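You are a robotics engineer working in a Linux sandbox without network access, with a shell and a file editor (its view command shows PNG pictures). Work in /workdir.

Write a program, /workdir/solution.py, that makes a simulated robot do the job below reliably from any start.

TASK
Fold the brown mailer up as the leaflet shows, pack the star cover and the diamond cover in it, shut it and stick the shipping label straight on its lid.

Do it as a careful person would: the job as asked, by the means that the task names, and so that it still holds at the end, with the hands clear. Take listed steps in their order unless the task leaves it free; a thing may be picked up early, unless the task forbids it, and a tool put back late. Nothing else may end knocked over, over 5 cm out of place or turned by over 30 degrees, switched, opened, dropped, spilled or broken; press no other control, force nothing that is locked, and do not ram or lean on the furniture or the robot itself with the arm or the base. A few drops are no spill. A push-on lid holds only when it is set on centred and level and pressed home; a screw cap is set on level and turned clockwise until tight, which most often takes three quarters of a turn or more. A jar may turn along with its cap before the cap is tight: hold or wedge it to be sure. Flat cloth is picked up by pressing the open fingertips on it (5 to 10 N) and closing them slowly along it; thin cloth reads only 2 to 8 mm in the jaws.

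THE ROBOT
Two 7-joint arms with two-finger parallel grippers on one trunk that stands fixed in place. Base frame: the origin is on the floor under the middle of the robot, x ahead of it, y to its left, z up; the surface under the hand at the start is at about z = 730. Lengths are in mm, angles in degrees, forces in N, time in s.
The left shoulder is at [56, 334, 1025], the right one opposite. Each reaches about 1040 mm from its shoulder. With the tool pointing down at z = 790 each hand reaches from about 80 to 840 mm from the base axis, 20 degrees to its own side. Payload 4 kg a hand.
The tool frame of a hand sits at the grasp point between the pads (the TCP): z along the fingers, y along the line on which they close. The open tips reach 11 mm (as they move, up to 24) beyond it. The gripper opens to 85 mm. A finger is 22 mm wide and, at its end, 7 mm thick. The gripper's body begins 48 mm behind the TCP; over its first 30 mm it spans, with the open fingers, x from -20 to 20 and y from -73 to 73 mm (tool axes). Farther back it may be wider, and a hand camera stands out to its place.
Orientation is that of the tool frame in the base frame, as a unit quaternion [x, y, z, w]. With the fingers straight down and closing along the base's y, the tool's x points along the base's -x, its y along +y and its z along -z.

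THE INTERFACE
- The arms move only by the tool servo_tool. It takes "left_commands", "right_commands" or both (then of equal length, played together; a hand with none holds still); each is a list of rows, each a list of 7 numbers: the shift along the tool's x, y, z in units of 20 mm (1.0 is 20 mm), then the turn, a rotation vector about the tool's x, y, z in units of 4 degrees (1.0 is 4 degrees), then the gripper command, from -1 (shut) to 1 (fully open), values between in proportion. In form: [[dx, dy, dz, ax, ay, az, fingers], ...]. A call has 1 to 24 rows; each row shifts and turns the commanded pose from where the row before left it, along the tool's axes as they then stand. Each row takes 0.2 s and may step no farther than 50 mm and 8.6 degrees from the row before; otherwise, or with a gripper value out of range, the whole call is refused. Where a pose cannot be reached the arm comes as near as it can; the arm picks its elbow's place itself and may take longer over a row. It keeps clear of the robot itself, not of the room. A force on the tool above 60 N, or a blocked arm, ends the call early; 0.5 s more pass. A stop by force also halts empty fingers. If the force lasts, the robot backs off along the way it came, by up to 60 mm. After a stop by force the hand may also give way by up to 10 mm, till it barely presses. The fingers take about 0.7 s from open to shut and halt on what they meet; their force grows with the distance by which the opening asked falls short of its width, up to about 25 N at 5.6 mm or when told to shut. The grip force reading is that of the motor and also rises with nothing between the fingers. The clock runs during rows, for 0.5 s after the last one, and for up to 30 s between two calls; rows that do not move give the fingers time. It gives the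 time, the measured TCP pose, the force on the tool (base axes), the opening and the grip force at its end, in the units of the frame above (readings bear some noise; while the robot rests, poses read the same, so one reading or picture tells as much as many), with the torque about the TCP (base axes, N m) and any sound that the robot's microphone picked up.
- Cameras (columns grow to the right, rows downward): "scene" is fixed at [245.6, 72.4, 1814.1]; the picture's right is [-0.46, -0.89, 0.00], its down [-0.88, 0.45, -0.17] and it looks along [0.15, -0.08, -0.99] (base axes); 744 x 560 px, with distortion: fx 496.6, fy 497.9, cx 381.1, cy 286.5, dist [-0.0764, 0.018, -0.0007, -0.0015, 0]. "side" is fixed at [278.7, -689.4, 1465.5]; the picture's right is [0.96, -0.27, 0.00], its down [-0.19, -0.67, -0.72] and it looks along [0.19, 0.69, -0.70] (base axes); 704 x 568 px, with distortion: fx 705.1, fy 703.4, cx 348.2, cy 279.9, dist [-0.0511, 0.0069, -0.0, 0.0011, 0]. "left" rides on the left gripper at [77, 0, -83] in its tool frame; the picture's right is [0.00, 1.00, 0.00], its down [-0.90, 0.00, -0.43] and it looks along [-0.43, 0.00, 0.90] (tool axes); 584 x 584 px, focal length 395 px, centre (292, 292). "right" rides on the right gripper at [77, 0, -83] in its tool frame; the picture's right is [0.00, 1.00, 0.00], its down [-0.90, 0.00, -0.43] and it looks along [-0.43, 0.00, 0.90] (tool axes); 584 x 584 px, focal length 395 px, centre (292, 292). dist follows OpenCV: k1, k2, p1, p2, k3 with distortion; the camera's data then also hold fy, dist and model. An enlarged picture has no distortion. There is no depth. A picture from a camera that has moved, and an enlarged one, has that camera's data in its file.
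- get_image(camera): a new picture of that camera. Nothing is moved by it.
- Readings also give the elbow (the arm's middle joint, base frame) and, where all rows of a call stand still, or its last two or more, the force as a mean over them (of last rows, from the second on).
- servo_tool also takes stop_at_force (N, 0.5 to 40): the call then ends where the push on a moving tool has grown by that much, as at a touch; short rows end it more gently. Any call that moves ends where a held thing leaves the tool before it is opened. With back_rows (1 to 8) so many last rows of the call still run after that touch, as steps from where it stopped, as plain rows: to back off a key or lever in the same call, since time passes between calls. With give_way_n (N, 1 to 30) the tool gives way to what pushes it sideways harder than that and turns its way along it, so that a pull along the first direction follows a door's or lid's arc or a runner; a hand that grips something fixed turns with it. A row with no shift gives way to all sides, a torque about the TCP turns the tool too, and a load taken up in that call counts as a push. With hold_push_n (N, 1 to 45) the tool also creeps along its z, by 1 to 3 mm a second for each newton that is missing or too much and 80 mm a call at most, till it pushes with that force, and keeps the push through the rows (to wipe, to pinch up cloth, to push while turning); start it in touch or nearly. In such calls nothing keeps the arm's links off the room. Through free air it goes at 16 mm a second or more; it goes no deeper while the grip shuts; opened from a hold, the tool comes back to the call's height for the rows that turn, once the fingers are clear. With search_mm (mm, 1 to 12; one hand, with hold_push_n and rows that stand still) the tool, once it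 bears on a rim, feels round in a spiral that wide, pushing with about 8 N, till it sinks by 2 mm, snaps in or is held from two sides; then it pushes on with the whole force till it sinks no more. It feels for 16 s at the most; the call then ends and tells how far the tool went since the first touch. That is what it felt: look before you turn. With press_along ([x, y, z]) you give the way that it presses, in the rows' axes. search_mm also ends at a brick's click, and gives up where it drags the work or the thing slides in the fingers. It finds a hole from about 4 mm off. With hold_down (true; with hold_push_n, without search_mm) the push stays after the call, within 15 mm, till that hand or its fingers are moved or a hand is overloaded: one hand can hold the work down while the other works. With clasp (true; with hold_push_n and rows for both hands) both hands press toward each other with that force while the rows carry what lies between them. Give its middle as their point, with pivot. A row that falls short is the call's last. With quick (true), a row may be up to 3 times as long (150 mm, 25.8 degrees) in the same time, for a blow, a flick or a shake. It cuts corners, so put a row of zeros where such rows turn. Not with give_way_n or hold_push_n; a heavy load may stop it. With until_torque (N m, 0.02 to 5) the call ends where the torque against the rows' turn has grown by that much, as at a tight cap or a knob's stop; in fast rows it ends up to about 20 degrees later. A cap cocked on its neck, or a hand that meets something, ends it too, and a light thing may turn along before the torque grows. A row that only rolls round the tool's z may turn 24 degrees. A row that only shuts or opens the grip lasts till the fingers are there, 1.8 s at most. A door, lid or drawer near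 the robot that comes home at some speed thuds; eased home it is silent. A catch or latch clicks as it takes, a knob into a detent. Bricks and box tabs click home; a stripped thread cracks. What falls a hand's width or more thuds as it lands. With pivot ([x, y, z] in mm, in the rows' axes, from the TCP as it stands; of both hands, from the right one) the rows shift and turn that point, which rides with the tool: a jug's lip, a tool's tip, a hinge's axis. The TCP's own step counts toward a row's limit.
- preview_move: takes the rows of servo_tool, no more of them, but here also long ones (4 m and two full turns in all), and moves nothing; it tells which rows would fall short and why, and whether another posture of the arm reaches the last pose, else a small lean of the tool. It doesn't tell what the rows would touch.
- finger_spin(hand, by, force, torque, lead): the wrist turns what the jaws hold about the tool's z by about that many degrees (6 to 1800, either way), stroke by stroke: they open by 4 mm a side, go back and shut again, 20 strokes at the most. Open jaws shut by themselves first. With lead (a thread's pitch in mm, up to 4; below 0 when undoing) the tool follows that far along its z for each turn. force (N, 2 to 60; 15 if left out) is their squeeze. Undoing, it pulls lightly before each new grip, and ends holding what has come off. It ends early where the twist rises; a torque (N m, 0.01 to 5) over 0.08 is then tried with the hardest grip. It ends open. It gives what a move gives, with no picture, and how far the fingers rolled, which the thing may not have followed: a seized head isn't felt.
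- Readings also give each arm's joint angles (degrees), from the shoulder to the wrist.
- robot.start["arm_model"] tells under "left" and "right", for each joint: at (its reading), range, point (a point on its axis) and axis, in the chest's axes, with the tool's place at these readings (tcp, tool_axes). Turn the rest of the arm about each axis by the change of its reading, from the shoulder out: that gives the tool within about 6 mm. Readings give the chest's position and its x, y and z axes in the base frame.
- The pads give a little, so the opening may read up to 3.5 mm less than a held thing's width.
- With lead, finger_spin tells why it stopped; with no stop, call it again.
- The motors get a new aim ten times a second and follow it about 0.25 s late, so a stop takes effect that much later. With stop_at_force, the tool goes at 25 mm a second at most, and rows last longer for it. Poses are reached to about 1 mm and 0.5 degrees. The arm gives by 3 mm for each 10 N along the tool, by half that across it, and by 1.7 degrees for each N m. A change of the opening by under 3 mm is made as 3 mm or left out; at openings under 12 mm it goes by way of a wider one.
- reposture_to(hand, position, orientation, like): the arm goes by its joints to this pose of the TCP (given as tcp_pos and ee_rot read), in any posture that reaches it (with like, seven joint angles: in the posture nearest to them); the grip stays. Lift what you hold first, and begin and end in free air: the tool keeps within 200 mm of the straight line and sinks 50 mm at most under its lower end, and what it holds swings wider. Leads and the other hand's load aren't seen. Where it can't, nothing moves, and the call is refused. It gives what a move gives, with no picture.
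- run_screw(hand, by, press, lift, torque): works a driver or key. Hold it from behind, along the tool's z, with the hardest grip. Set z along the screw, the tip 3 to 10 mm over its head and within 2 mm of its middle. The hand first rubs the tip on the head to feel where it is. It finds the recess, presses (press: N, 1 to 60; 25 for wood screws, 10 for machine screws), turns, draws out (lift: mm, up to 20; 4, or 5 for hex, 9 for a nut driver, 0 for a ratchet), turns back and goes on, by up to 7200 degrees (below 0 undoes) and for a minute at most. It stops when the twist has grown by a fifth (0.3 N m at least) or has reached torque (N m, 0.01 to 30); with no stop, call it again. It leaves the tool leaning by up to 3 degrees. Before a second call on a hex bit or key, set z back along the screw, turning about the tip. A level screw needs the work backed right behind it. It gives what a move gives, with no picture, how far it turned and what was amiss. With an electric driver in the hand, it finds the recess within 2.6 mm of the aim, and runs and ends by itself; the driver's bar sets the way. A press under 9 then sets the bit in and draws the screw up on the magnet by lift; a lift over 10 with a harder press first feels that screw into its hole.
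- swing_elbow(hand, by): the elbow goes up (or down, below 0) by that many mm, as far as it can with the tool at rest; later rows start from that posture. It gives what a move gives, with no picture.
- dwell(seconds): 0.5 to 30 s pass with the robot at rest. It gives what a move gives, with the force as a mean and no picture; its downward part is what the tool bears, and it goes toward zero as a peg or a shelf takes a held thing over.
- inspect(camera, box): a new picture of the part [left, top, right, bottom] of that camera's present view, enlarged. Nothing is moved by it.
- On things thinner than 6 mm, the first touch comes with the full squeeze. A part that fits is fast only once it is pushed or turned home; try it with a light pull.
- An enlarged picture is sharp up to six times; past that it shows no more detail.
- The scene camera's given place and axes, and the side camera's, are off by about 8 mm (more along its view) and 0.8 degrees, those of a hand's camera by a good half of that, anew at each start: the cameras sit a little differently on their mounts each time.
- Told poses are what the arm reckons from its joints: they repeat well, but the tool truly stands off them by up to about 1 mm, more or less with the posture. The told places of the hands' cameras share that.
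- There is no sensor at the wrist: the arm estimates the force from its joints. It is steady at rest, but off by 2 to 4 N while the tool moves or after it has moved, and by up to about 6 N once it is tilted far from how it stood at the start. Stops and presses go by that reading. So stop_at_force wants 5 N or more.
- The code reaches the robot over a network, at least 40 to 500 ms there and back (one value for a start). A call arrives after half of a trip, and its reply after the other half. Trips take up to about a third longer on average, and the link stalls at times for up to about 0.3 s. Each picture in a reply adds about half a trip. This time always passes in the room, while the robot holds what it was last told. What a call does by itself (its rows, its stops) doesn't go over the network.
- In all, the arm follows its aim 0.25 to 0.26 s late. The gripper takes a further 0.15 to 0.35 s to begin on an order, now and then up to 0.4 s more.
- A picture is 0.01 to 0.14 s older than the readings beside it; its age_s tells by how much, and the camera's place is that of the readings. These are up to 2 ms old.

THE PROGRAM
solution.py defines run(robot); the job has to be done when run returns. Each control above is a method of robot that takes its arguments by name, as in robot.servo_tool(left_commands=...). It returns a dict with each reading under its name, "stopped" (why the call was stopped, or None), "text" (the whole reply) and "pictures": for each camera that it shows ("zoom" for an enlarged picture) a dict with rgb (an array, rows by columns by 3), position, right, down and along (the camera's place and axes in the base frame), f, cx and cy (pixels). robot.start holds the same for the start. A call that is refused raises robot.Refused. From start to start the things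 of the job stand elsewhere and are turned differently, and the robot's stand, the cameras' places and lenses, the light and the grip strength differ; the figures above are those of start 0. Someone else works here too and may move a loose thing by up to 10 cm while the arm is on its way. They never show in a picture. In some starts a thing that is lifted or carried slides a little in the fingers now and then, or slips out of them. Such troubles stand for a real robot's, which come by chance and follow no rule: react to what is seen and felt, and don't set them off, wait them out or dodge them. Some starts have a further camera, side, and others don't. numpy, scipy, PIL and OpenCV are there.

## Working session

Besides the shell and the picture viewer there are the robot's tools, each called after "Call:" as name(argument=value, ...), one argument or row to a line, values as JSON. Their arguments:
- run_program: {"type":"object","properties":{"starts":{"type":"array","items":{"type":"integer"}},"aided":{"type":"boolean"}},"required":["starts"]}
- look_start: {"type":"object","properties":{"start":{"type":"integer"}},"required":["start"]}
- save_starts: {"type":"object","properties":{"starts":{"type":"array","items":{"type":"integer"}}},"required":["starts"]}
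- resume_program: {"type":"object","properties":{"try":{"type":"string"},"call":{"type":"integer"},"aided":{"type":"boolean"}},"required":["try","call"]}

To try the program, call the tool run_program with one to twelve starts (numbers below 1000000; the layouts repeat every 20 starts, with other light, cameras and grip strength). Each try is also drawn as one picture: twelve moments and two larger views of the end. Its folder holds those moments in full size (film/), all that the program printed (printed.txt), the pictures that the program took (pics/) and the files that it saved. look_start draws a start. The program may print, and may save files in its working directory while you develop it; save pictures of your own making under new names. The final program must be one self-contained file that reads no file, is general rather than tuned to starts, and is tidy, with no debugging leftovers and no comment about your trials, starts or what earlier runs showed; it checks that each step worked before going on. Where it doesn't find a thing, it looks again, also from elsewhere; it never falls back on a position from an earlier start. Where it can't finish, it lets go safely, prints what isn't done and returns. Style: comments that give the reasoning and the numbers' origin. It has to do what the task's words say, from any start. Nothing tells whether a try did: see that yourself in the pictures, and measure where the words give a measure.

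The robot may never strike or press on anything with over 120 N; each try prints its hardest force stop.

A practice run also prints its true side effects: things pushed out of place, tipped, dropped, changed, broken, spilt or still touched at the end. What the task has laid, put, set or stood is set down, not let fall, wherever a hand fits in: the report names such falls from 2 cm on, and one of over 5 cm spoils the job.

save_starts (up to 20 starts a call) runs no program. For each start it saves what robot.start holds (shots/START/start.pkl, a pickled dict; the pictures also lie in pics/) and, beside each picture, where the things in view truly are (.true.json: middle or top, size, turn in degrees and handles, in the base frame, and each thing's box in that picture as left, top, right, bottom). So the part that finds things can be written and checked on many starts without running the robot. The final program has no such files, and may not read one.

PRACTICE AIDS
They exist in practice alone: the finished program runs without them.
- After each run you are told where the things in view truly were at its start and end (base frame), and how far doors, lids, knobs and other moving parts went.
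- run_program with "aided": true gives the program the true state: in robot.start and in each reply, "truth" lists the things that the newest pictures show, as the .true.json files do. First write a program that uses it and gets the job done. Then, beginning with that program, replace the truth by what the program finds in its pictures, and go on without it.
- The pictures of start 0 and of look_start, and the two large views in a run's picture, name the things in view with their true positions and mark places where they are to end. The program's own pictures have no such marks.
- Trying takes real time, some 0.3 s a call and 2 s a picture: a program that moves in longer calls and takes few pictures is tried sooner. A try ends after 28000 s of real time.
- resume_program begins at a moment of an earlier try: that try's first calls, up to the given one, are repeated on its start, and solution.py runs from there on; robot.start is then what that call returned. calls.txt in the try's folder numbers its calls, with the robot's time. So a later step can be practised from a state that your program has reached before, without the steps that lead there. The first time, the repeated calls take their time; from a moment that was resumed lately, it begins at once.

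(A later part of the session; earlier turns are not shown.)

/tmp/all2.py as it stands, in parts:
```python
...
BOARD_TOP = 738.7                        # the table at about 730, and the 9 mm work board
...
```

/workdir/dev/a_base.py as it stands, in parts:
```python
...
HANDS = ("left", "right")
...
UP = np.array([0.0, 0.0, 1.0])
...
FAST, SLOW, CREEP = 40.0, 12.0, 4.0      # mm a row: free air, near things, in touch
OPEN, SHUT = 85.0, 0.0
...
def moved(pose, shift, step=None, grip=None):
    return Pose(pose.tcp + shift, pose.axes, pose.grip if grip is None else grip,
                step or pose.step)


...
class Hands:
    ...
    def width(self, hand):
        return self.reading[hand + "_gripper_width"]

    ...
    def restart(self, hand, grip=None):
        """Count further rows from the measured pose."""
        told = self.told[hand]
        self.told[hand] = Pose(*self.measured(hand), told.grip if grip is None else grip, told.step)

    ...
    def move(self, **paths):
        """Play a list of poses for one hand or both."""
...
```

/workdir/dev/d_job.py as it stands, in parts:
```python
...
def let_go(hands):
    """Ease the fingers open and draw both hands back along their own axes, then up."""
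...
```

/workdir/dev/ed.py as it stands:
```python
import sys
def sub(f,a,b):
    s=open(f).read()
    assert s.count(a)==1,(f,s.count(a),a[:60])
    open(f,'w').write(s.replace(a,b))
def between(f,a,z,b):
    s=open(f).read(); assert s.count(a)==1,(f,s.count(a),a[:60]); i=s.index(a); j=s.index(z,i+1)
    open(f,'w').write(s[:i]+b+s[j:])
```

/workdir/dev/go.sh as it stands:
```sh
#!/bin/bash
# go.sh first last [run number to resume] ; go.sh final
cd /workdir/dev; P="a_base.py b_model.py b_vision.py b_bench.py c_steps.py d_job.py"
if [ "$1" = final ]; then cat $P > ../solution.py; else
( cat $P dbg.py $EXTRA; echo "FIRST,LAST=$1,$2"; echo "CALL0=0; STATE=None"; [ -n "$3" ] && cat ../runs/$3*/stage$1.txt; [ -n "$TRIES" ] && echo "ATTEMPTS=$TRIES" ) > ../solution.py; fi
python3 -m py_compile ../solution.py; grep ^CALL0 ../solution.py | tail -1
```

View /workdir/runs/051_start12/film.png

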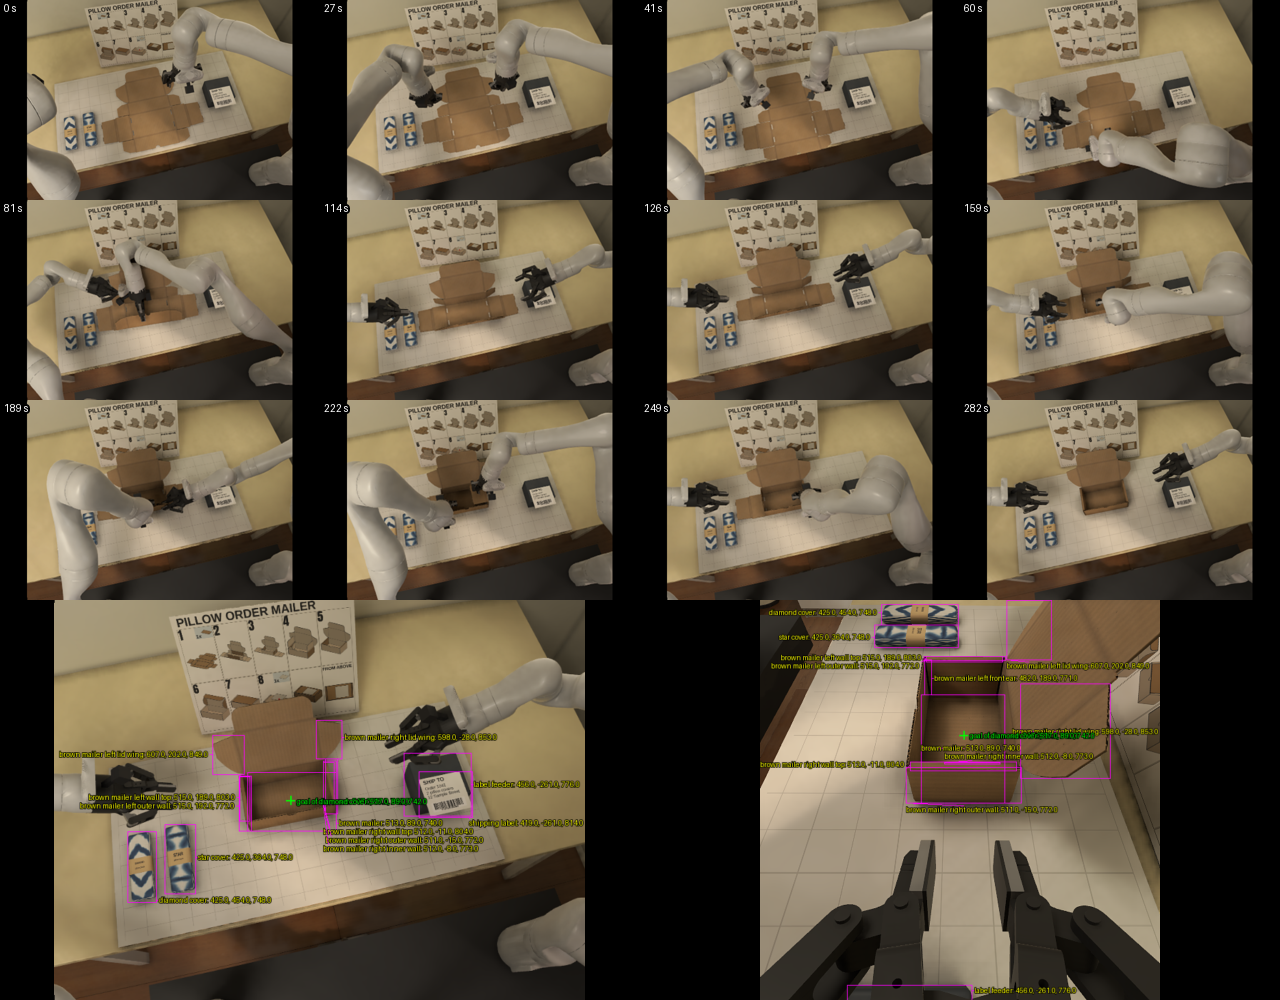

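```bash
cd /workdir/dev; mkdir -p old/v5; cp a_base.py b_*.py c_steps.py d_job.py old/v5/
python3 - <<'E'
from ed import *
between('d_job.py','def let_go(hands):','def carry_out','''def let_go(hands):
    """Ease the fingers open, then draw one hand after the other back along its own axis and up."""
    for hand in HANDS:
        hands.restart(hand)
    widths = {hand: hands.width(hand) for hand in HANDS}
    hands.move(**{hand: [hands.told[hand]._replace(grip=min(OPEN, widths[hand] + more)) for more in (12, 20, 28, 28, 28)]
                  for hand in HANDS})
    for hand in sorted(HANDS, key=lambda hand: -hands.told[hand].tcp[2]):
        loose = hands.told[hand]
        back = moved(loose, 15 * UP - 70 * loose.axes[:, 2], SLOW)
        hands.move(**{hand: [back, moved(back, max(0.0, BOARD_TOP + 170 - back.tcp[2]) * UP, 25)]})


''')
E
TRIES=2 ./go.sh 0 14
```

```text
CALL0=0; STATE=None
```

Call:
run_program(
  starts=[0,1,2,5,6,8,9,10,12,17],
  aided=true,
)

```text
start 0: the program ran to its end; ended at 750 s after 329 calls; force stops 0; side effects: none; picture: runs/052_start0/film.png
truly, at the start (base frame, mm): brown mailer middle [464.0, -7.0, 740.0], turned -44.0 degrees; star cover middle [434.0, 310.0, 748.0], turned -90.0 degrees; brown mailer inside top [467.0, -5.0, 742.0], turned -44.0 degrees; diamond cover middle [435.0, 400.0, 748.0], turned -90.0 degrees; shipping label middle [424.0, -315.0, 814.0], turned -90.0 degrees; brown mailer right front ear middle [493.0, -158.0, 740.0], turned to -0.0 degrees (shut 90.0, open 0.0); label feeder middle [461.0, -315.0, 776.0], turned -90.0 degrees; brown mailer right wall top middle [586.0, -126.0, 740.0], turned to 0.0 degrees (shut 90.0, open 0.0); brown mailer right outer wall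 middle [561.0, -102.0, 740.0], turned to -0.0 degrees (shut 90.0, open 0.0); brown mailer right inner wall middle [610.0, -150.0, 740.0], turned to 0.0 degrees (shut 90.0, open 0.0); brown mailer front wall middle [402.0, -71.0, 740.0], turned to 0.0 degrees (shut 90.0, open 0.0); brown mailer right back ear middle [615.0, -32.0, 740.0], turned to 0.0 degrees (shut 90.0, open 0.0); white work board middle [487.0, 19.0, 734.0], turned -90.0 degrees; brown mailer left lid wing middle [504.0, 200.0, 740.0], turned to 0.0 degrees (shut 90.0, open 0.0); brown mailer back wall middle [526.0, 56.0, 740.0], turned to -0.0 degrees (shut 90.0, open 0.0); brown mailer left back ear middle [435.0, 143.0, 740.0], turned to 0.0 degrees (shut 90.0, open 0.0)
truly, at the end (base frame, mm): brown mailer middle [481.0, 34.0, 740.0], turned -89.0 degrees; star cover middle [481.0, 37.0, 751.0], turned 1.0 degrees; brown mailer inside top [485.0, 34.0, 742.0], turned -89.0 degrees; diamond cover middle [483.0, 36.0, 770.0], turned 0.0 degrees; shipping label middle [482.0, 21.0, 803.0], turned -90.0 degrees; label feeder middle [461.0, -316.0, 776.0], turned -90.0 degrees; brown mailer right wall top middle [482.0, -66.0, 803.0], turned to 92.8 degrees (shut 90.0, open 0.0); brown mailer left wall top middle [480.0, 134.0, 803.0], turned to 92.9 degrees (shut 90.0, open 0.0); brown mailer right outer wall middle [482.0, -70.0, 772.0], turned to 89.6 degrees (shut 90.0, open 0.0); brown mailer left outer wall middle [480.0, 137.0, 772.0], turned to 89.6 degrees (shut 90.0, open 0.0); brown mailer right front ear middle [450.0, -67.0, 771.0], turned to 89.5 degrees (shut 90.0, open 0.0); brown mailer right inner wall middle [482.0, -62.0, 772.0], turned to 86.6 degrees (shut 90.0, open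 0.0); brown mailer left back ear middle [511.0, 134.0, 770.0], turned to 89.5 degrees (shut 90.0, open 0.0); brown mailer left inner wall middle [480.0, 130.0, 772.0], turned to 86.5 degrees (shut 90.0, open 0.0); brown mailer right back ear middle [514.0, -66.0, 770.0], turned to 89.5 degrees (shut 90.0, open 0.0); brown mailer right lid wing middle [483.0, -56.0, 778.0], turned to 95.8 degrees (shut 90.0, open 0.0)
truly, parts that move: brown mailer right front ear turns from 90 (shut) to 0 (open) degrees: -0 at the start, -9.4 to 159.7 on the way, 89.5 at the end; brown mailer right wall top turns from 90 (shut) to 0 (open) degrees: 0 at the start, 0 to 94.3 on the way, 92.8 at the end; brown mailer right outer wall turns from 90 (shut) to 0 (open) degrees: -0 at the start, -0 to 90.3 on the way, 89.6 at the end; brown mailer right inner wall turns from 90 (shut) to 0 (open) degrees: 0 at the start, 0 to 109.1 on the way, 86.6 at the end; brown mailer front wall turns from 90 (shut) to 0 (open) degrees: 0 at the start, 0 to 142.3 on the way, 89.4 at the end; brown mailer right back ear turns from 90 (shut) to 0 (open) degrees: 0 at the start, -27.9 to 160.6 on the way, 89.5 at the end; brown mailer left lid wing turns from 90 (shut) to 0 (open) degrees: 0 at the start, -12 to 161.3 on the way, 94.3 at the end; brown mailer back wall turns from 90 (shut) to 0 (open) degrees: -0 at the start, -0 to 146.9 on the way, 90.9 at the end
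Trying to shut the lid: the lid stands at 52 degrees
The mailer is folded, packed, shut and labelled.

start 1: the program ran to its end; ended at 162 s after 89 calls; force stops 0; side effects: none; picture: runs/052_start1/film.png
truly, at the start (base frame, mm): brown mailer middle [497.0, 68.0, 740.0], turned -90.0 degrees; star cover middle [525.0, 358.0, 748.0], turned -90.0 degrees; brown mailer inside top [501.0, 68.0, 742.0], turned -90.0 degrees; diamond cover middle [525.0, 448.0, 748.0], turned -90.0 degrees; shipping label middle [523.0, -267.0, 814.0], turned -90.0 degrees; brown mailer right outer wall middle [498.0, -67.0, 740.0], turned to -0.0 degrees (shut 90.0, open 0.0); brown mailer right front ear middle [410.0, -58.0, 740.0], turned to -0.0 degrees (shut 90.0, open 0.0); brown mailer right wall top middle [498.0, -102.0, 740.0], turned to 0.0 degrees (shut 90.0, open 0.0); brown mailer left inner wall middle [496.0, 272.0, 740.0], turned to 0.0 degrees (shut 90.0, open 0.0); brown mailer right inner wall middle [499.0, -136.0, 740.0], turned to 0.0 degrees (shut 90.0, open 0.0); brown mailer left wall top middle [496.0, 238.0, 740.0], turned to 0.0 degrees (shut 90.0, open 0.0); brown mailer right back ear middle [586.0, -57.0, 740.0], turned to 0.0 degrees (shut 90.0, open 0.0); brown mailer left outer wall middle [496.0, 203.0, 740.0], turned to -0.0 degrees (shut 90.0, open 0.0); brown mailer front wall middle [409.0, 67.0, 740.0], turned to 0.0 degrees (shut 90.0, open 0.0); brown mailer left back ear middle [584.0, 194.0, 740.0], turned to 0.0 degrees (shut 90.0, open 0.0); label feeder middle [560.0, -267.0, 776.0], turned -90.0 degrees
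truly, at the end (base frame, mm): brown mailer middle [506.0, 72.0, 740.0], turned -92.0 degrees; star cover middle [526.0, 358.0, 748.0], turned -90.0 degrees; brown mailer inside top [510.0, 72.0, 742.0], turned -92.0 degrees; diamond cover middle [525.0, 448.0, 748.0], turned -90.0 degrees; shipping label middle [524.0, -267.0, 814.0], turned -90.0 degrees; brown mailer left lid wing middle [610.0, 183.0, 849.0], turned to -13.7 degrees (shut 90.0, open 0.0); brown mailer left back ear middle [578.0, 194.0, 769.0], turned to -13.9 degrees (shut 90.0, open 0.0); brown mailer left inner wall middle [512.0, 276.0, 741.0], turned to 0.3 degrees (shut 90.0, open 0.0); brown mailer left wall top middle [511.0, 242.0, 741.0], turned to 1.0 degrees (shut 90.0, open 0.0); label feeder middle [561.0, -267.0, 776.0], turned -90.0 degrees; brown mailer left outer wall middle [510.0, 207.0, 741.0], turned to 0.0 degrees (shut 90.0, open 0.0); brown mailer right lid wing middle [598.0, -46.0, 851.0], turned to 0.0 degrees (shut 90.0, open 0.0); brown mailer right inner wall middle [499.0, -132.0, 741.0], turned to 0.6 degrees (shut 90.0, open 0.0); brown mailer left front ear middle [446.0, 199.0, 770.0], turned to -1.1 degrees (shut 90.0, open 0.0); brown mailer right wall top middle [501.0, -98.0, 741.0], turned to 0.8 degrees (shut 90.0, open 0.0); brown mailer lid middle [601.0, 69.0, 851.0], turned to -21.9 degrees (shut 90.0, open 0.0)
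truly, parts that move: brown mailer right outer wall turns from 90 (shut) to 0 (open) degrees: -0 at the start, -0 to 1.1 on the way, 0 at the end; brown mailer right front ear turns from 90 (shut) to 0 (open) degrees: -0 at the start, -11 to -0 on the way, -1.4 at the end; brown mailer right wall top turns from 90 (shut) to 0 (open) degrees: 0 at the start, 0 to 0.8 on the way, 0.8 at the end; brown mailer left inner wall turns from 90 (shut) to 0 (open) degrees: 0 at the start, 0 to 0.4 on the way, 0.3 at the end; brown mailer right inner wall turns from 90 (shut) to 0 (open) degrees: 0 at the start, 0 to 0.6 on the way, 0.6 at the end; brown mailer left wall top turns from 90 (shut) to 0 (open) degrees: 0 at the start, 0 to 1.1 on the way, 1 at the end; brown mailer right back ear turns from 90 (shut) to 0 (open) degrees: 0 at the start, -14 to 0.1 on the way, -14 at the end; brown mailer left outer wall turns from 90 (shut) to 0 (open) degrees: -0 at the start, -0.2 to 2.4 on the way, 0 at the end
Trying to fold the front and back walls: left hand out of reach, approached as far as the arm can: row 14 (row 14: joint 6 at its end (1 is at the shoulder); short by 31.0 mm and 0.0 degrees)
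Trying to fold the front and back walls: left hand out of reach, approached as far as the arm can: row 2 (row 2: joint 6 at its end (1 is at the shoulder); short by 25.0 mm and 1.0 degrees)
Not done: fold the front and back walls, fold the left ears, fold the right ears, fold the right side, fold the left side, fold the left wing, fold the right wing, fold the tuck flap, pack the first cover, pack the second cover, shut the lid, peel off the label, stick on the label

start 2: the program ran to its end; ended at 659 s after 295 calls; force stops 0; side effects: none; picture: runs/052_start2/film.png
truly, at the start (base frame, mm): brown mailer middle [349.0, 9.0, 740.0], turned -90.0 degrees; star cover middle [379.0, 299.0, 748.0], turned -90.0 degrees; brown mailer inside top [353.0, 9.0, 742.0], turned -90.0 degrees; diamond cover middle [379.0, 389.0, 748.0], turned -90.0 degrees; shipping label middle [373.0, -326.0, 814.0], turned -90.0 degrees; brown mailer left inner wall middle [349.0, 213.0, 740.0], turned to 0.0 degrees (shut 90.0, open 0.0); brown mailer left back ear middle [437.0, 135.0, 740.0], turned to 0.0 degrees (shut 90.0, open 0.0); brown mailer left wall top middle [349.0, 179.0, 740.0], turned to 0.0 degrees (shut 90.0, open 0.0); brown mailer left lid wing middle [526.0, 125.0, 740.0], turned to 0.0 degrees (shut 90.0, open 0.0); brown mailer left outer wall middle [349.0, 144.0, 740.0], turned to -0.0 degrees (shut 90.0, open 0.0); brown mailer right back ear middle [437.0, -116.0, 740.0], turned to 0.0 degrees (shut 90.0, open 0.0); brown mailer right lid wing middle [526.0, -106.0, 740.0], turned to 0.0 degrees (shut 90.0, open 0.0); brown mailer right outer wall middle [349.0, -126.0, 740.0], turned to -0.0 degrees (shut 90.0, open 0.0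); brown mailer right wall top middle [349.0, -161.0, 740.0], turned to 0.0 degrees (shut 90.0, open 0.0); brown mailer back wall middle [438.0, 9.0, 740.0], turned to -0.0 degrees (shut 90.0, open 0.0); brown mailer right inner wall middle [349.0, -195.0, 740.0], turned to 0.0 degrees (shut 90.0, open 0.0)
truly, at the end (base frame, mm): brown mailer middle [484.0, 25.0, 740.0], turned -90.0 degrees; star cover middle [484.0, 22.0, 751.0], turned -1.0 degrees; brown mailer inside top [488.0, 25.0, 742.0], turned -90.0 degrees; diamond cover middle [487.0, 23.0, 770.0], turned 0.0 degrees; shipping label middle [482.0, 14.0, 803.0], turned -90.0 degrees; label feeder middle [411.0, -326.0, 776.0], turned -90.0 degrees; brown mailer right wall top middle [484.0, -75.0, 803.0], turned to 92.8 degrees (shut 90.0, open 0.0); brown mailer left wall top middle [484.0, 126.0, 803.0], turned to 94.0 degrees (shut 90.0, open 0.0); brown mailer right outer wall middle [484.0, -78.0, 772.0], turned to 89.6 degrees (shut 90.0, open 0.0); brown mailer left outer wall middle [484.0, 129.0, 772.0], turned to 89.6 degrees (shut 90.0, open 0.0); brown mailer right inner wall middle [484.0, -71.0, 772.0], turned to 86.6 degrees (shut 90.0, open 0.0); brown mailer left inner wall middle [484.0, 122.0, 772.0], turned to 85.3 degrees (shut 90.0, open 0.0); brown mailer right front ear middle [452.0, -75.0, 771.0], turned to 89.5 degrees (shut 90.0, open 0.0); brown mailer right back ear middle [516.0, -75.0, 770.0], turned to 89.5 degrees (shut 90.0, open 0.0); brown mailer left back ear middle [516.0, 125.0, 770.0], turned to 89.5 degrees (shut 90.0, open 0.0); brown mailer left front ear middle [452.0, 125.0, 771.0], turned to 89.5 degrees (shut 90.0, open 0.0)
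truly, parts that move: brown mailer left inner wall turns from 90 (shut) to 0 (open) degrees: 0 at the start, 0 to 107 on the way, 85.3 at the end; brown mailer left back ear turns from 90 (shut) to 0 (open) degrees: 0 at the start, -28.7 to 158.4 on the way, 89.5 at the end; brown mailer left wall top turns from 90 (shut) to 0 (open) degrees: 0 at the start, 0 to 99.2 on the way, 94 at the end; brown mailer left lid wing turns from 90 (shut) to 0 (open) degrees: 0 at the start, -16.1 to 163.1 on the way, 95.3 at the end; brown mailer left outer wall turns from 90 (shut) to 0 (open) degrees: -0 at the start, -1.5 to 90.4 on the way, 89.6 at the end; brown mailer right back ear turns from 90 (shut) to 0 (open) degrees: 0 at the start, -28.7 to 158.4 on the way, 89.5 at the end; brown mailer right lid wing turns from 90 (shut) to 0 (open) degrees: 0 at the start, -0.1 to 163.1 on the way, 95.5 at the end; brown mailer right outer wall turns from 90 (shut) to 0 (open) degrees: -0 at the start, -0 to 90.4 on the way, 89.6 at the end
The mailer is folded, packed, shut and labelled.

start 5: the program ran to its end; ended at 562 s after 245 calls; force stops 0; side effects: none; picture: runs/052_start5/film.png
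truly, at the start (base frame, mm): brown mailer middle [545.0, -111.0, 740.0], turned 145.0 degrees; star cover middle [482.0, 147.0, 748.0], turned -90.0 degrees; brown mailer inside top [543.0, -114.0, 742.0], turned 145.0 degrees; diamond cover middle [483.0, 237.0, 748.0], turned -90.0 degrees; shipping label middle [471.0, -478.0, 814.0], turned -90.0 degrees; brown mailer left lid wing middle [539.0, -322.0, 740.0], turned to 0.0 degrees (shut 90.0, open 0.0); label feeder middle [508.0, -478.0, 776.0], turned -90.0 degrees; brown mailer left back ear middle [598.0, -255.0, 740.0], turned to 0.0 degrees (shut 90.0, open 0.0); brown mailer lid middle [444.0, -256.0, 740.0], turned to -0.0 degrees (shut 90.0, open 0.0); brown mailer tuck flap middle [397.0, -325.0, 740.0], turned to -0.0 degrees (shut 90.0, open 0.0); brown mailer back wall middle [494.0, -184.0, 740.0], turned to -0.0 degrees (shut 90.0, open 0.0); brown mailer left outer wall middle [656.0, -188.0, 740.0], turned to -0.0 degrees (shut 90.0, open 0.0); brown mailer left wall top middle [685.0, -208.0, 740.0], turned to 0.0 degrees (shut 90.0, open 0.0); white work board middle [535.0, -143.0, 734.0], turned -90.0 degrees; brown mailer left inner wall middle [713.0, -227.0, 740.0], turned to 0.0 degrees (shut 90.0, open 0.0); brown mailer right lid wing middle [349.0, -191.0, 740.0], turned to 0.0 degrees (shut 90.0, open 0.0)
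truly, at the end (base frame, mm): brown mailer middle [485.0, -127.0, 740.0], turned -91.0 degrees; star cover middle [400.0, 176.0, 748.0], turned -101.0 degrees; brown mailer inside top [489.0, -128.0, 742.0], turned -91.0 degrees; diamond cover middle [484.0, 235.0, 748.0], turned -93.0 degrees; shipping label middle [472.0, -478.0, 814.0], turned -90.0 degrees; label feeder middle [509.0, -478.0, 776.0], turned -90.0 degrees; brown mailer right lid wing middle [533.0, -218.0, 864.0], turned to 94.9 degrees (shut 90.0, open 0.0); brown mailer right wall top middle [483.0, -228.0, 803.0], turned to 92.9 degrees (shut 90.0, open 0.0); brown mailer left wall top middle [486.0, -27.0, 803.0], turned to 94.0 degrees (shut 90.0, open 0.0); brown mailer left lid wing middle [535.0, -39.0, 864.0], turned to 96.2 degrees (shut 90.0, open 0.0); brown mailer right outer wall middle [483.0, -231.0, 772.0], turned to 89.6 degrees (shut 90.0, open 0.0); brown mailer right back ear middle [515.0, -228.0, 771.0], turned to 89.5 degrees (shut 90.0, open 0.0); brown mailer right inner wall middle [483.0, -224.0, 772.0], turned to 86.5 degrees (shut 90.0, open 0.0); brown mailer right front ear middle [452.0, -227.0, 770.0], turned to 89.5 degrees (shut 90.0, open 0.0); brown mailer left front ear middle [454.0, -27.0, 770.0], turned to 89.5 degrees (shut 90.0, open 0.0); brown mailer left outer wall middle [486.0, -24.0, 772.0], turned to 89.6 degrees (shut 90.0, open 0.0)
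truly, parts that move: brown mailer left lid wing turns from 90 (shut) to 0 (open) degrees: 0 at the start, -10.7 to 164.2 on the way, 96.2 at the end; brown mailer left back ear turns from 90 (shut) to 0 (open) degrees: 0 at the start, -20 to 161.6 on the way, 89.5 at the end; brown mailer lid turns from 90 (shut) to 0 (open) degrees: -0 at the start, -42.7 to 0.2 on the way, -14.1 at the end; brown mailer tuck flap turns from 90 (shut) to 0 (open) degrees: -0 at the start, -0 to 99.7 on the way, 55.4 at the end; brown mailer back wall turns from 90 (shut) to 0 (open) degrees: -0 at the start, -0 to 143.6 on the way, 89.8 at the end; brown mailer left outer wall turns from 90 (shut) to 0 (open) degrees: -0 at the start, -0 to 90.4 on the way, 89.6 at the end; brown mailer left wall top turns from 90 (shut) to 0 (open) degrees: 0 at the start, 0 to 98.5 on the way, 94 at the end; brown mailer left inner wall turns from 90 (shut) to 0 (open) degrees: 0 at the start, 0 to 107.1 on the way, 85.4 at the end
Trying to pack the first cover: the cover is not in the fingers
Trying to pack the first cover: the cover is not in the fingers
Not done: pack the first cover, pack the second cover, shut the lid, peel off the label, stick on the label

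start 6: the program ran to its end; ended at 680 s after 315 calls; force stops 0; side effects: none; picture: runs/052_start6/film.png
truly, at the start (base frame, mm): brown mailer middle [451.0, -106.0, 740.0], turned -90.0 degrees; star cover middle [481.0, 184.0, 748.0], turned -90.0 degrees; brown mailer inside top [455.0, -106.0, 742.0], turned -90.0 degrees; diamond cover middle [481.0, 274.0, 748.0], turned -90.0 degrees; shipping label middle [476.0, -441.0, 814.0], turned -90.0 degrees; brown mailer right inner wall middle [452.0, -310.0, 740.0], turned to 0.0 degrees (shut 90.0, open 0.0); brown mailer right wall top middle [452.0, -276.0, 740.0], turned to 0.0 degrees (shut 90.0, open 0.0); brown mailer right outer wall middle [452.0, -241.0, 740.0], turned to -0.0 degrees (shut 90.0, open 0.0); label feeder middle [513.0, -441.0, 776.0], turned -90.0 degrees; brown mailer right back ear middle [539.0, -232.0, 740.0], turned to 0.0 degrees (shut 90.0, open 0.0); brown mailer right front ear middle [364.0, -232.0, 740.0], turned to -0.0 degrees (shut 90.0, open 0.0); brown mailer left inner wall middle [451.0, 98.0, 740.0], turned to 0.0 degrees (shut 90.0, open 0.0); brown mailer left wall top middle [451.0, 64.0, 740.0], turned to 0.0 degrees (shut 90.0, open 0.0); brown mailer right lid wing middle [629.0, -221.0, 740.0], turned to 0.0 degrees (shut 90.0, open 0.0); brown mailer left outer wall middle [451.0, 29.0, 740.0], turned to -0.0 degrees (shut 90.0, open 0.0); brown mailer back wall middle [541.0, -106.0, 740.0], turned to -0.0 degrees (shut 90.0, open 0.0)
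truly, at the end (base frame, mm): brown mailer middle [483.0, -89.0, 740.0], turned -91.0 degrees; star cover middle [481.0, -88.0, 751.0], turned -1.0 degrees; brown mailer inside top [487.0, -89.0, 742.0], turned -91.0 degrees; diamond cover middle [484.0, -88.0, 770.0], turned -1.0 degrees; shipping label middle [485.0, -102.0, 803.0], turned -90.0 degrees; label feeder middle [514.0, -441.0, 776.0], turned -90.0 degrees; brown mailer left wall top middle [485.0, 11.0, 803.0], turned to 94.1 degrees (shut 90.0, open 0.0); brown mailer right wall top middle [481.0, -189.0, 803.0], turned to 92.5 degrees (shut 90.0, open 0.0); brown mailer left outer wall middle [485.0, 14.0, 772.0], turned to 89.6 degrees (shut 90.0, open 0.0); brown mailer right outer wall middle [481.0, -193.0, 772.0], turned to 89.6 degrees (shut 90.0, open 0.0); brown mailer left front ear middle [453.0, 12.0, 771.0], turned to 89.5 degrees (shut 90.0, open 0.0); brown mailer left inner wall middle [485.0, 7.0, 772.0], turned to 85.2 degrees (shut 90.0, open 0.0); brown mailer left lid wing middle [486.0, 1.0, 778.0], turned to 94.4 degrees (shut 90.0, open 0.0); brown mailer left back ear middle [516.0, 10.0, 770.0], turned to 89.5 degrees (shut 90.0, open 0.0); brown mailer right inner wall middle [481.0, -185.0, 772.0], turned to 86.8 degrees (shut 90.0, open 0.0); brown mailer right back ear middle [513.0, -190.0, 770.0], turned to 89.5 degrees (shut 90.0, open 0.0)
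truly, parts that move: brown mailer right inner wall turns from 90 (shut) to 0 (open) degrees: 0 at the start, 0 to 109.1 on the way, 86.8 at the end; brown mailer right wall top turns from 90 (shut) to 0 (open) degrees: 0 at the start, -0.1 to 94.2 on the way, 92.5 at the end; brown mailer right outer wall turns from 90 (shut) to 0 (open) degrees: -0 at the start, -0 to 90.3 on the way, 89.6 at the end; brown mailer right back ear turns from 90 (shut) to 0 (open) degrees: 0 at the start, -10.9 to 160.8 on the way, 89.5 at the end; brown mailer right front ear turns from 90 (shut) to 0 (open) degrees: -0 at the start, -9.3 to 160.4 on the way, 89.5 at the end; brown mailer left inner wall turns from 90 (shut) to 0 (open) degrees: 0 at the start, 0 to 106 on the way, 85.2 at the end; brown mailer left wall top turns from 90 (shut) to 0 (open) degrees: 0 at the start, 0 to 98.1 on the way, 94.1 at the end; brown mailer right lid wing turns from 90 (shut) to 0 (open) degrees: 0 at the start, -0.5 to 164.1 on the way, 95.6 at the end
Trying to fold the left wing: the left wing stands at 51 degrees
The mailer is folded, packed, shut and labelled.

start 8: the program ran to its end; ended at 660 s after 284 calls; force stops 0; side effects: none; picture: runs/052_start8/film.png
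truly, at the start (base frame, mm): brown mailer middle [444.0, -65.0, 740.0], turned -90.0 degrees; star cover middle [476.0, 225.0, 748.0], turned -90.0 degrees; brown mailer inside top [448.0, -65.0, 742.0], turned -90.0 degrees; diamond cover middle [476.0, 315.0, 748.0], turned -90.0 degrees; shipping label middle [467.0, -400.0, 814.0], turned -90.0 degrees; brown mailer right wall top middle [444.0, -235.0, 740.0], turned to 0.0 degrees (shut 90.0, open 0.0); brown mailer right inner wall middle [443.0, -269.0, 740.0], turned to 0.0 degrees (shut 90.0, open 0.0); brown mailer right outer wall middle [444.0, -200.0, 740.0], turned to -0.0 degrees (shut 90.0, open 0.0); brown mailer right back ear middle [531.0, -191.0, 740.0], turned to 0.0 degrees (shut 90.0, open 0.0); label feeder middle [504.0, -400.0, 776.0], turned -90.0 degrees; brown mailer right front ear middle [356.0, -190.0, 740.0], turned to -0.0 degrees (shut 90.0, open 0.0); brown mailer right lid wing middle [621.0, -181.0, 740.0], turned to 0.0 degrees (shut 90.0, open 0.0); brown mailer left inner wall middle [446.0, 139.0, 740.0], turned to 0.0 degrees (shut 90.0, open 0.0); brown mailer back wall middle [534.0, -65.0, 740.0], turned to -0.0 degrees (shut 90.0, open 0.0); white work board middle [529.0, -65.0, 734.0], turned -90.0 degrees; brown mailer left wall top middle [445.0, 105.0, 740.0], turned to 0.0 degrees (shut 90.0, open 0.0)
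truly, at the end (base frame, mm): brown mailer middle [487.0, -49.0, 740.0], turned -91.0 degrees; star cover middle [487.0, -51.0, 751.0], turned -1.0 degrees; brown mailer inside top [491.0, -49.0, 742.0], turned -91.0 degrees; diamond cover middle [490.0, -50.0, 770.0], turned -1.0 degrees; shipping label middle [483.0, -61.0, 803.0], turned -91.0 degrees; label feeder middle [504.0, -400.0, 776.0], turned -90.0 degrees; brown mailer left wall top middle [488.0, 51.0, 803.0], turned to 93.8 degrees (shut 90.0, open 0.0); brown mailer right wall top middle [485.0, -150.0, 803.0], turned to 92.2 degrees (shut 90.0, open 0.0); brown mailer left outer wall middle [488.0, 54.0, 772.0], turned to 89.6 degrees (shut 90.0, open 0.0); brown mailer right outer wall middle [485.0, -153.0, 772.0], turned to 89.6 degrees (shut 90.0, open 0.0); brown mailer left inner wall middle [488.0, 47.0, 772.0], turned to 85.5 degrees (shut 90.0, open 0.0); brown mailer left front ear middle [456.0, 51.0, 771.0], turned to 89.5 degrees (shut 90.0, open 0.0); brown mailer left back ear middle [520.0, 50.0, 770.0], turned to 89.5 degrees (shut 90.0, open 0.0); brown mailer left lid wing middle [489.0, 40.0, 778.0], turned to 95.5 degrees (shut 90.0, open 0.0); brown mailer right inner wall middle [485.0, -146.0, 772.0], turned to 87.1 degrees (shut 90.0, open 0.0); brown mailer right back ear middle [516.0, -150.0, 770.0], turned to 89.5 degrees (shut 90.0, open 0.0)
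truly, parts that move: brown mailer right wall top turns from 90 (shut) to 0 (open) degrees: 0 at the start, 0 to 94.1 on the way, 92.2 at the end; brown mailer right inner wall turns from 90 (shut) to 0 (open) degrees: 0 at the start, 0 to 110 on the way, 87.1 at the end; brown mailer right outer wall turns from 90 (shut) to 0 (open) degrees: -0 at the start, -0 to 90.4 on the way, 89.6 at the end; brown mailer right back ear turns from 90 (shut) to 0 (open) degrees: 0 at the start, -25.6 to 161.1 on the way, 89.5 at the end; brown mailer right front ear turns from 90 (shut) to 0 (open) degrees: -0 at the start, -9.6 to 158.9 on the way, 89.5 at the end; brown mailer right lid wing turns from 90 (shut) to 0 (open) degrees: 0 at the start, -0.2 to 163.5 on the way, 95.7 at the end; brown mailer left inner wall turns from 90 (shut) to 0 (open) degrees: 0 at the start, 0 to 109.4 on the way, 85.5 at the end; brown mailer back wall turns from 90 (shut) to 0 (open) degrees: -0 at the start, -0 to 145.7 on the way, 90.9 at the end
The mailer is folded, packed, shut and labelled.

start 9: the program ran to its end; ended at 565 s after 284 calls; force stops 0; side effects: none; picture: runs/052_start9/film.png
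truly, at the start (base frame, mm): brown mailer middle [493.0, -130.0, 740.0], turned -90.0 degrees; star cover middle [523.0, 160.0, 748.0], turned -90.0 degrees; brown mailer inside top [497.0, -130.0, 742.0], turned -90.0 degrees; diamond cover middle [523.0, 250.0, 748.0], turned -90.0 degrees; shipping label middle [517.0, -465.0, 814.0], turned -90.0 degrees; brown mailer right outer wall middle [493.0, -265.0, 740.0], turned to -0.0 degrees (shut 90.0, open 0.0); brown mailer right wall top middle [493.0, -300.0, 740.0], turned to 0.0 degrees (shut 90.0, open 0.0); brown mailer right front ear middle [405.0, -255.0, 740.0], turned to -0.0 degrees (shut 90.0, open 0.0); brown mailer right inner wall middle [493.0, -334.0, 740.0], turned to 0.0 degrees (shut 90.0, open 0.0); brown mailer right back ear middle [581.0, -255.0, 740.0], turned to 0.0 degrees (shut 90.0, open 0.0); brown mailer left inner wall middle [493.0, 74.0, 740.0], turned to 0.0 degrees (shut 90.0, open 0.0); brown mailer left wall top middle [493.0, 40.0, 740.0], turned to 0.0 degrees (shut 90.0, open 0.0); brown mailer front wall middle [404.0, -130.0, 740.0], turned to 0.0 degrees (shut 90.0, open 0.0); brown mailer left outer wall middle [493.0, 5.0, 740.0], turned to -0.0 degrees (shut 90.0, open 0.0); brown mailer back wall middle [582.0, -130.0, 740.0], turned to -0.0 degrees (shut 90.0, open 0.0); white work board middle [578.0, -130.0, 734.0], turned -90.0 degrees
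truly, at the end (base frame, mm): brown mailer middle [484.0, -115.0, 740.0], turned -90.0 degrees; star cover middle [487.0, -117.0, 751.0], turned 0.0 degrees; brown mailer inside top [488.0, -115.0, 742.0], turned -90.0 degrees; shipping label middle [482.0, -128.0, 803.0], turned -90.0 degrees; label feeder middle [554.0, -465.0, 776.0], turned -90.0 degrees; brown mailer left wall top middle [483.0, -15.0, 803.0], turned to 93.9 degrees (shut 90.0, open 0.0); brown mailer right wall top middle [484.0, -215.0, 803.0], turned to 91.8 degrees (shut 90.0, open 0.0); brown mailer left outer wall middle [483.0, -11.0, 772.0], turned to 89.6 degrees (shut 90.0, open 0.0); brown mailer right outer wall middle [484.0, -219.0, 772.0], turned to 89.6 degrees (shut 90.0, open 0.0); brown mailer left inner wall middle [483.0, -19.0, 772.0], turned to 85.4 degrees (shut 90.0, open 0.0); brown mailer left front ear middle [451.0, -15.0, 771.0], turned to 89.5 degrees (shut 90.0, open 0.0); brown mailer left back ear middle [515.0, -15.0, 770.0], turned to 89.5 degrees (shut 90.0, open 0.0); brown mailer right inner wall middle [484.0, -211.0, 772.0], turned to 87.5 degrees (shut 90.0, open 0.0); brown mailer left lid wing middle [484.0, -25.0, 778.0], turned to 94.6 degrees (shut 90.0, open 0.0); brown mailer right back ear middle [515.0, -215.0, 770.0], turned to 89.5 degrees (shut 90.0, open 0.0); brown mailer right front ear middle [452.0, -215.0, 771.0], turned to 89.5 degrees (shut 90.0, open 0.0)
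truly, parts that move: brown mailer right outer wall turns from 90 (shut) to 0 (open) degrees: -0 at the start, -0 to 90.4 on the way, 89.6 at the end; brown mailer right wall top turns from 90 (shut) to 0 (open) degrees: 0 at the start, 0 to 94.1 on the way, 91.8 at the end; brown mailer right front ear turns from 90 (shut) to 0 (open) degrees: -0 at the start, -9.2 to 158.6 on the way, 89.5 at the end; brown mailer right inner wall turns from 90 (shut) to 0 (open) degrees: 0 at the start, 0 to 109 on the way, 87.5 at the end; brown mailer right back ear turns from 90 (shut) to 0 (open) degrees: 0 at the start, -8 to 158.7 on the way, 89.5 at the end; brown mailer left inner wall turns from 90 (shut) to 0 (open) degrees: 0 at the start, 0 to 107.2 on the way, 85.4 at the end; brown mailer left wall top turns from 90 (shut) to 0 (open) degrees: 0 at the start, 0 to 98.7 on the way, 93.9 at the end; brown mailer front wall turns from 90 (shut) to 0 (open) degrees: 0 at the start, 0 to 142.1 on the way, 89.4 at the end
The mailer is folded, packed, shut and labelled.

start 10: the program ran to its end; ended at 450 s after 233 calls; force stops 0; side effects: none; picture: runs/052_start10/film.png
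truly, at the start (base frame, mm): brown mailer middle [444.0, -40.0, 740.0], turned -90.0 degrees; star cover middle [476.0, 249.0, 748.0], turned -90.0 degrees; brown mailer inside top [448.0, -41.0, 742.0], turned -90.0 degrees; diamond cover middle [477.0, 339.0, 748.0], turned -90.0 degrees; shipping label middle [465.0, -376.0, 814.0], turned -90.0 degrees; brown mailer right back ear middle [531.0, -167.0, 740.0], turned to 0.0 degrees (shut 90.0, open 0.0); brown mailer right outer wall middle [443.0, -175.0, 740.0], turned to -0.0 degrees (shut 90.0, open 0.0); brown mailer right wall top middle [443.0, -210.0, 740.0], turned to 0.0 degrees (shut 90.0, open 0.0); brown mailer right lid wing middle [620.0, -157.0, 740.0], turned to 0.0 degrees (shut 90.0, open 0.0); brown mailer back wall middle [533.0, -41.0, 740.0], turned to -0.0 degrees (shut 90.0, open 0.0); brown mailer right inner wall middle [442.0, -245.0, 740.0], turned to 0.0 degrees (shut 90.0, open 0.0); white work board middle [529.0, -41.0, 734.0], turned -90.0 degrees; brown mailer lid middle [620.0, -42.0, 740.0], turned to -0.0 degrees (shut 90.0, open 0.0); brown mailer left inner wall middle [446.0, 164.0, 740.0], turned to 0.0 degrees (shut 90.0, open 0.0); brown mailer right front ear middle [355.0, -165.0, 740.0], turned to -0.0 degrees (shut 90.0, open 0.0); label feeder middle [502.0, -376.0, 776.0], turned -90.0 degrees
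truly, at the end (base frame, mm): brown mailer middle [486.0, -26.0, 740.0], turned -90.0 degrees; star cover middle [435.0, 184.0, 748.0], turned 0.0 degrees; brown mailer inside top [490.0, -26.0, 742.0], turned -90.0 degrees; diamond cover middle [477.0, 339.0, 748.0], turned -90.0 degrees; shipping label middle [466.0, -376.0, 814.0], turned -90.0 degrees; brown mailer left lid wing middle [536.0, 64.0, 864.0], turned to 94.7 degrees (shut 90.0, open 0.0); label feeder middle [503.0, -376.0, 776.0], turned -90.0 degrees; brown mailer left wall top middle [487.0, 75.0, 803.0], turned to 93.8 degrees (shut 90.0, open 0.0); brown mailer left front ear middle [456.0, 75.0, 770.0], turned to 89.5 degrees (shut 90.0, open 0.0); brown mailer left outer wall middle [487.0, 78.0, 772.0], turned to 89.6 degrees (shut 90.0, open 0.0); brown mailer left inner wall middle [487.0, 71.0, 772.0], turned to 85.5 degrees (shut 90.0, open 0.0); brown mailer left back ear middle [519.0, 74.0, 770.0], turned to 89.5 degrees (shut 90.0, open 0.0); brown mailer right lid wing middle [534.0, -117.0, 864.0], turned to 93.4 degrees (shut 90.0, open 0.0); brown mailer tuck flap middle [553.0, -26.0, 933.0], turned to 54.8 degrees (shut 90.0, open 0.0); brown mailer right wall top middle [486.0, -126.0, 803.0], turned to 92.8 degrees (shut 90.0, open 0.0); brown mailer lid middle [557.0, -26.0, 858.0], turned to -15.0 degrees (shut 90.0, open 0.0)
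truly, parts that move: brown mailer right back ear turns from 90 (shut) to 0 (open) degrees: 0 at the start, -11.1 to 158.4 on the way, 89.5 at the end; brown mailer right outer wall turns from 90 (shut) to 0 (open) degrees: -0 at the start, -0 to 90.4 on the way, 89.6 at the end; brown mailer right wall top turns from 90 (shut) to 0 (open) degrees: 0 at the start, 0 to 94.2 on the way, 92.8 at the end; brown mailer right lid wing turns from 90 (shut) to 0 (open) degrees: 0 at the start, 0 to 160.3 on the way, 93.4 at the end; brown mailer back wall turns from 90 (shut) to 0 (open) degrees: -0 at the start, -0 to 145.5 on the way, 90.4 at the end; brown mailer right inner wall turns from 90 (shut) to 0 (open) degrees: 0 at the start, 0 to 109.7 on the way, 86.6 at the end; brown mailer lid turns from 90 (shut) to 0 (open) degrees: -0 at the start, -46.1 to 0.9 on the way, -15 at the end; brown mailer left inner wall turns from 90 (shut) to 0 (open) degrees: 0 at the start, 0 to 90.5 on the way, 85.5 at the end
Trying to pack the first cover: the cover is not in the fingers
Trying to pack the first cover: the cover is not in the fingers
Not done: pack the first cover, pack the second cover, shut the lid, peel off the label, stick on the label

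start 12: the program ran to its end; ended at 624 s after 320 calls; force stops 0; side effects: none; picture: runs/052_start12/film.png
truly, at the start (base frame, mm): brown mailer middle [395.0, 74.0, 740.0], turned -90.0 degrees; star cover middle [425.0, 364.0, 748.0], turned -90.0 degrees; brown mailer inside top [399.0, 74.0, 742.0], turned -90.0 degrees; diamond cover middle [425.0, 454.0, 748.0], turned -90.0 degrees; shipping label middle [418.0, -261.0, 814.0], turned -90.0 degrees; brown mailer right back ear middle [482.0, -51.0, 740.0], turned to 0.0 degrees (shut 90.0, open 0.0); brown mailer right outer wall middle [394.0, -61.0, 740.0], turned to -0.0 degrees (shut 90.0, open 0.0); brown mailer right wall top middle [394.0, -96.0, 740.0], turned to 0.0 degrees (shut 90.0, open 0.0); brown mailer right inner wall middle [394.0, -130.0, 740.0], turned to 0.0 degrees (shut 90.0, open 0.0); brown mailer right lid wing middle [571.0, -41.0, 740.0], turned to 0.0 degrees (shut 90.0, open 0.0); brown mailer back wall middle [484.0, 74.0, 740.0], turned to -0.0 degrees (shut 90.0, open 0.0); white work board middle [480.0, 74.0, 734.0], turned -90.0 degrees; brown mailer right front ear middle [307.0, -51.0, 740.0], turned to -0.0 degrees (shut 90.0, open 0.0); label feeder middle [455.0, -261.0, 776.0], turned -90.0 degrees; brown mailer lid middle [571.0, 74.0, 740.0], turned to -0.0 degrees (shut 90.0, open 0.0); brown mailer front wall middle [306.0, 74.0, 740.0], turned to 0.0 degrees (shut 90.0, open 0.0)
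truly, at the end (base frame, mm): brown mailer middle [484.0, 90.0, 740.0], turned -90.0 degrees; star cover middle [483.0, 87.0, 751.0], turned 0.0 degrees; brown mailer inside top [488.0, 90.0, 742.0], turned -90.0 degrees; diamond cover middle [486.0, 90.0, 770.0], turned -1.0 degrees; shipping label middle [482.0, 79.0, 803.0], turned -89.0 degrees; label feeder middle [456.0, -261.0, 776.0], turned -90.0 degrees; brown mailer right wall top middle [484.0, -10.0, 804.0], turned to 85.2 degrees (shut 90.0, open 0.0); brown mailer left wall top middle [483.0, 190.0, 803.0], turned to 93.4 degrees (shut 90.0, open 0.0); brown mailer left outer wall middle [483.0, 194.0, 772.0], turned to 89.6 degrees (shut 90.0, open 0.0); brown mailer right outer wall middle [484.0, -14.0, 772.0], turned to 89.6 degrees (shut 90.0, open 0.0); brown mailer right inner wall middle [484.0, -6.0, 773.0], turned to 94.1 degrees (shut 90.0, open 0.0); brown mailer left inner wall middle [483.0, 186.0, 772.0], turned to 85.9 degrees (shut 90.0, open 0.0); brown mailer left back ear middle [515.0, 190.0, 770.0], turned to 89.5 degrees (shut 90.0, open 0.0); brown mailer right front ear middle [452.0, -10.0, 771.0], turned to 89.5 degrees (shut 90.0, open 0.0); brown mailer left front ear middle [451.0, 190.0, 771.0], turned to 89.5 degrees (shut 90.0, open 0.0); brown mailer left lid wing middle [484.0, 180.0, 778.0], turned to 94.4 degrees (shut 90.0, open 0.0)
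truly, parts that move: brown mailer right back ear turns from 90 (shut) to 0 (open) degrees: 0 at the start, -27.9 to 159.3 on the way, 89.5 at the end; brown mailer right outer wall turns from 90 (shut) to 0 (open) degrees: -0 at the start, -0 to 90.3 on the way, 89.6 at the end; brown mailer right wall top turns from 90 (shut) to 0 (open) degrees: 0 at the start, 0 to 86.6 on the way, 85.2 at the end; brown mailer right inner wall turns from 90 (shut) to 0 (open) degrees: 0 at the start, 0 to 110.2 on the way, 94.1 at the end; brown mailer right lid wing turns from 90 (shut) to 0 (open) degrees: 0 at the start, 0 to 162.2 on the way, 94.4 at the end; brown mailer back wall turns from 90 (shut) to 0 (open) degrees: -0 at the start, -0 to 147 on the way, 90.9 at the end; brown mailer right front ear turns from 90 (shut) to 0 (open) degrees: -0 at the start, -10.1 to 158.4 on the way, 89.5 at the end; brown mailer lid turns from 90 (shut) to 0 (open) degrees: -0 at the start, -48.7 to 91.5 on the way, 91.5 at the end
Trying to shut the lid: the lid stands at 50 degrees
The mailer is folded, packed, shut and labelled.

start 17: the program ran to its end; ended at 635 s after 310 calls; force stops 0; side effects: none; picture: runs/052_start17/film.png
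truly, at the start (base frame, mm): brown mailer middle [409.0, 63.0, 740.0], turned -113.0 degrees; star cover middle [421.0, 351.0, 748.0], turned -90.0 degrees; brown mailer inside top [412.0, 62.0, 742.0], turned -113.0 degrees; diamond cover middle [421.0, 441.0, 748.0], turned -90.0 degrees; shipping label middle [416.0, -274.0, 814.0], turned -90.0 degrees; brown mailer right lid wing middle [527.0, -112.0, 740.0], turned to 0.0 degrees (shut 90.0, open 0.0); brown mailer right back ear middle [441.0, -86.0, 740.0], turned to 0.0 degrees (shut 90.0, open 0.0); brown mailer lid middle [571.0, -5.0, 740.0], turned to -0.0 degrees (shut 90.0, open 0.0); brown mailer tuck flap middle [648.0, -38.0, 740.0], turned to -0.0 degrees (shut 90.0, open 0.0); brown mailer back wall middle [491.0, 29.0, 740.0], turned to -0.0 degrees (shut 90.0, open 0.0); label feeder middle [453.0, -274.0, 776.0], turned -90.0 degrees; brown mailer left inner wall middle [488.0, 251.0, 740.0], turned to 0.0 degrees (shut 90.0, open 0.0); white work board middle [477.0, 61.0, 734.0], turned -90.0 degrees; brown mailer left wall top middle [474.0, 220.0, 740.0], turned to 0.0 degrees (shut 90.0, open 0.0); brown mailer right outer wall middle [356.0, -61.0, 740.0], turned to -0.0 degrees (shut 90.0, open 0.0); brown mailer right wall top middle [343.0, -93.0, 740.0], turned to 0.0 degrees (shut 90.0, open 0.0)
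truly, at the end (base frame, mm): brown mailer middle [481.0, 77.0, 740.0], turned -91.0 degrees; star cover middle [480.0, 76.0, 751.0], turned -1.0 degrees; brown mailer inside top [485.0, 77.0, 742.0], turned -91.0 degrees; diamond cover middle [481.0, 76.0, 770.0], turned 0.0 degrees; shipping label middle [481.0, 66.0, 803.0], turned -91.0 degrees; label feeder middle [453.0, -274.0, 776.0], turned -90.0 degrees; brown mailer left wall top middle [483.0, 177.0, 803.0], turned to 94.0 degrees (shut 90.0, open 0.0); brown mailer right wall top middle [479.0, -23.0, 803.0], turned to 92.6 degrees (shut 90.0, open 0.0); brown mailer left outer wall middle [483.0, 180.0, 772.0], turned to 89.6 degrees (shut 90.0, open 0.0); brown mailer right outer wall middle [479.0, -27.0, 772.0], turned to 89.6 degrees (shut 90.0, open 0.0); brown mailer left front ear middle [451.0, 177.0, 771.0], turned to 89.5 degrees (shut 90.0, open 0.0); brown mailer left inner wall middle [483.0, 173.0, 772.0], turned to 85.4 degrees (shut 90.0, open 0.0); brown mailer left back ear middle [514.0, 176.0, 770.0], turned to 89.5 degrees (shut 90.0, open 0.0); brown mailer left lid wing middle [484.0, 167.0, 778.0], turned to 95.3 degrees (shut 90.0, open 0.0); brown mailer right inner wall middle [479.0, -20.0, 772.0], turned to 86.7 degrees (shut 90.0, open 0.0); brown mailer right back ear middle [511.0, -24.0, 770.0], turned to 89.5 degrees (shut 90.0, open 0.0)
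truly, parts that move: brown mailer right lid wing turns from 90 (shut) to 0 (open) degrees: 0 at the start, 0 to 164.4 on the way, 92.9 at the end; brown mailer right back ear turns from 90 (shut) to 0 (open) degrees: 0 at the start, -14 to 157.6 on the way, 89.5 at the end; brown mailer lid turns from 90 (shut) to 0 (open) degrees: -0 at the start, -47.1 to 91.5 on the way, 91.5 at the end; brown mailer tuck flap turns from 90 (shut) to 0 (open) degrees: -0 at the start, -0 to 124.5 on the way, 88.1 at the end; brown mailer back wall turns from 90 (shut) to 0 (open) degrees: -0 at the start, -0 to 147.6 on the way, 90.9 at the end; brown mailer left inner wall turns from 90 (shut) to 0 (open) degrees: 0 at the start, 0 to 106.8 on the way, 85.4 at the end; brown mailer left wall top turns from 90 (shut) to 0 (open) degrees: 0 at the start, 0 to 97.3 on the way, 94 at the end; brown mailer right outer wall turns from 90 (shut) to 0 (open) degrees: -0 at the start, -0 to 90.4 on the way, 89.6 at the end
Trying to pack the second cover: the cover is not in the fingers
The mailer is folded, packed, shut and labelled.
```

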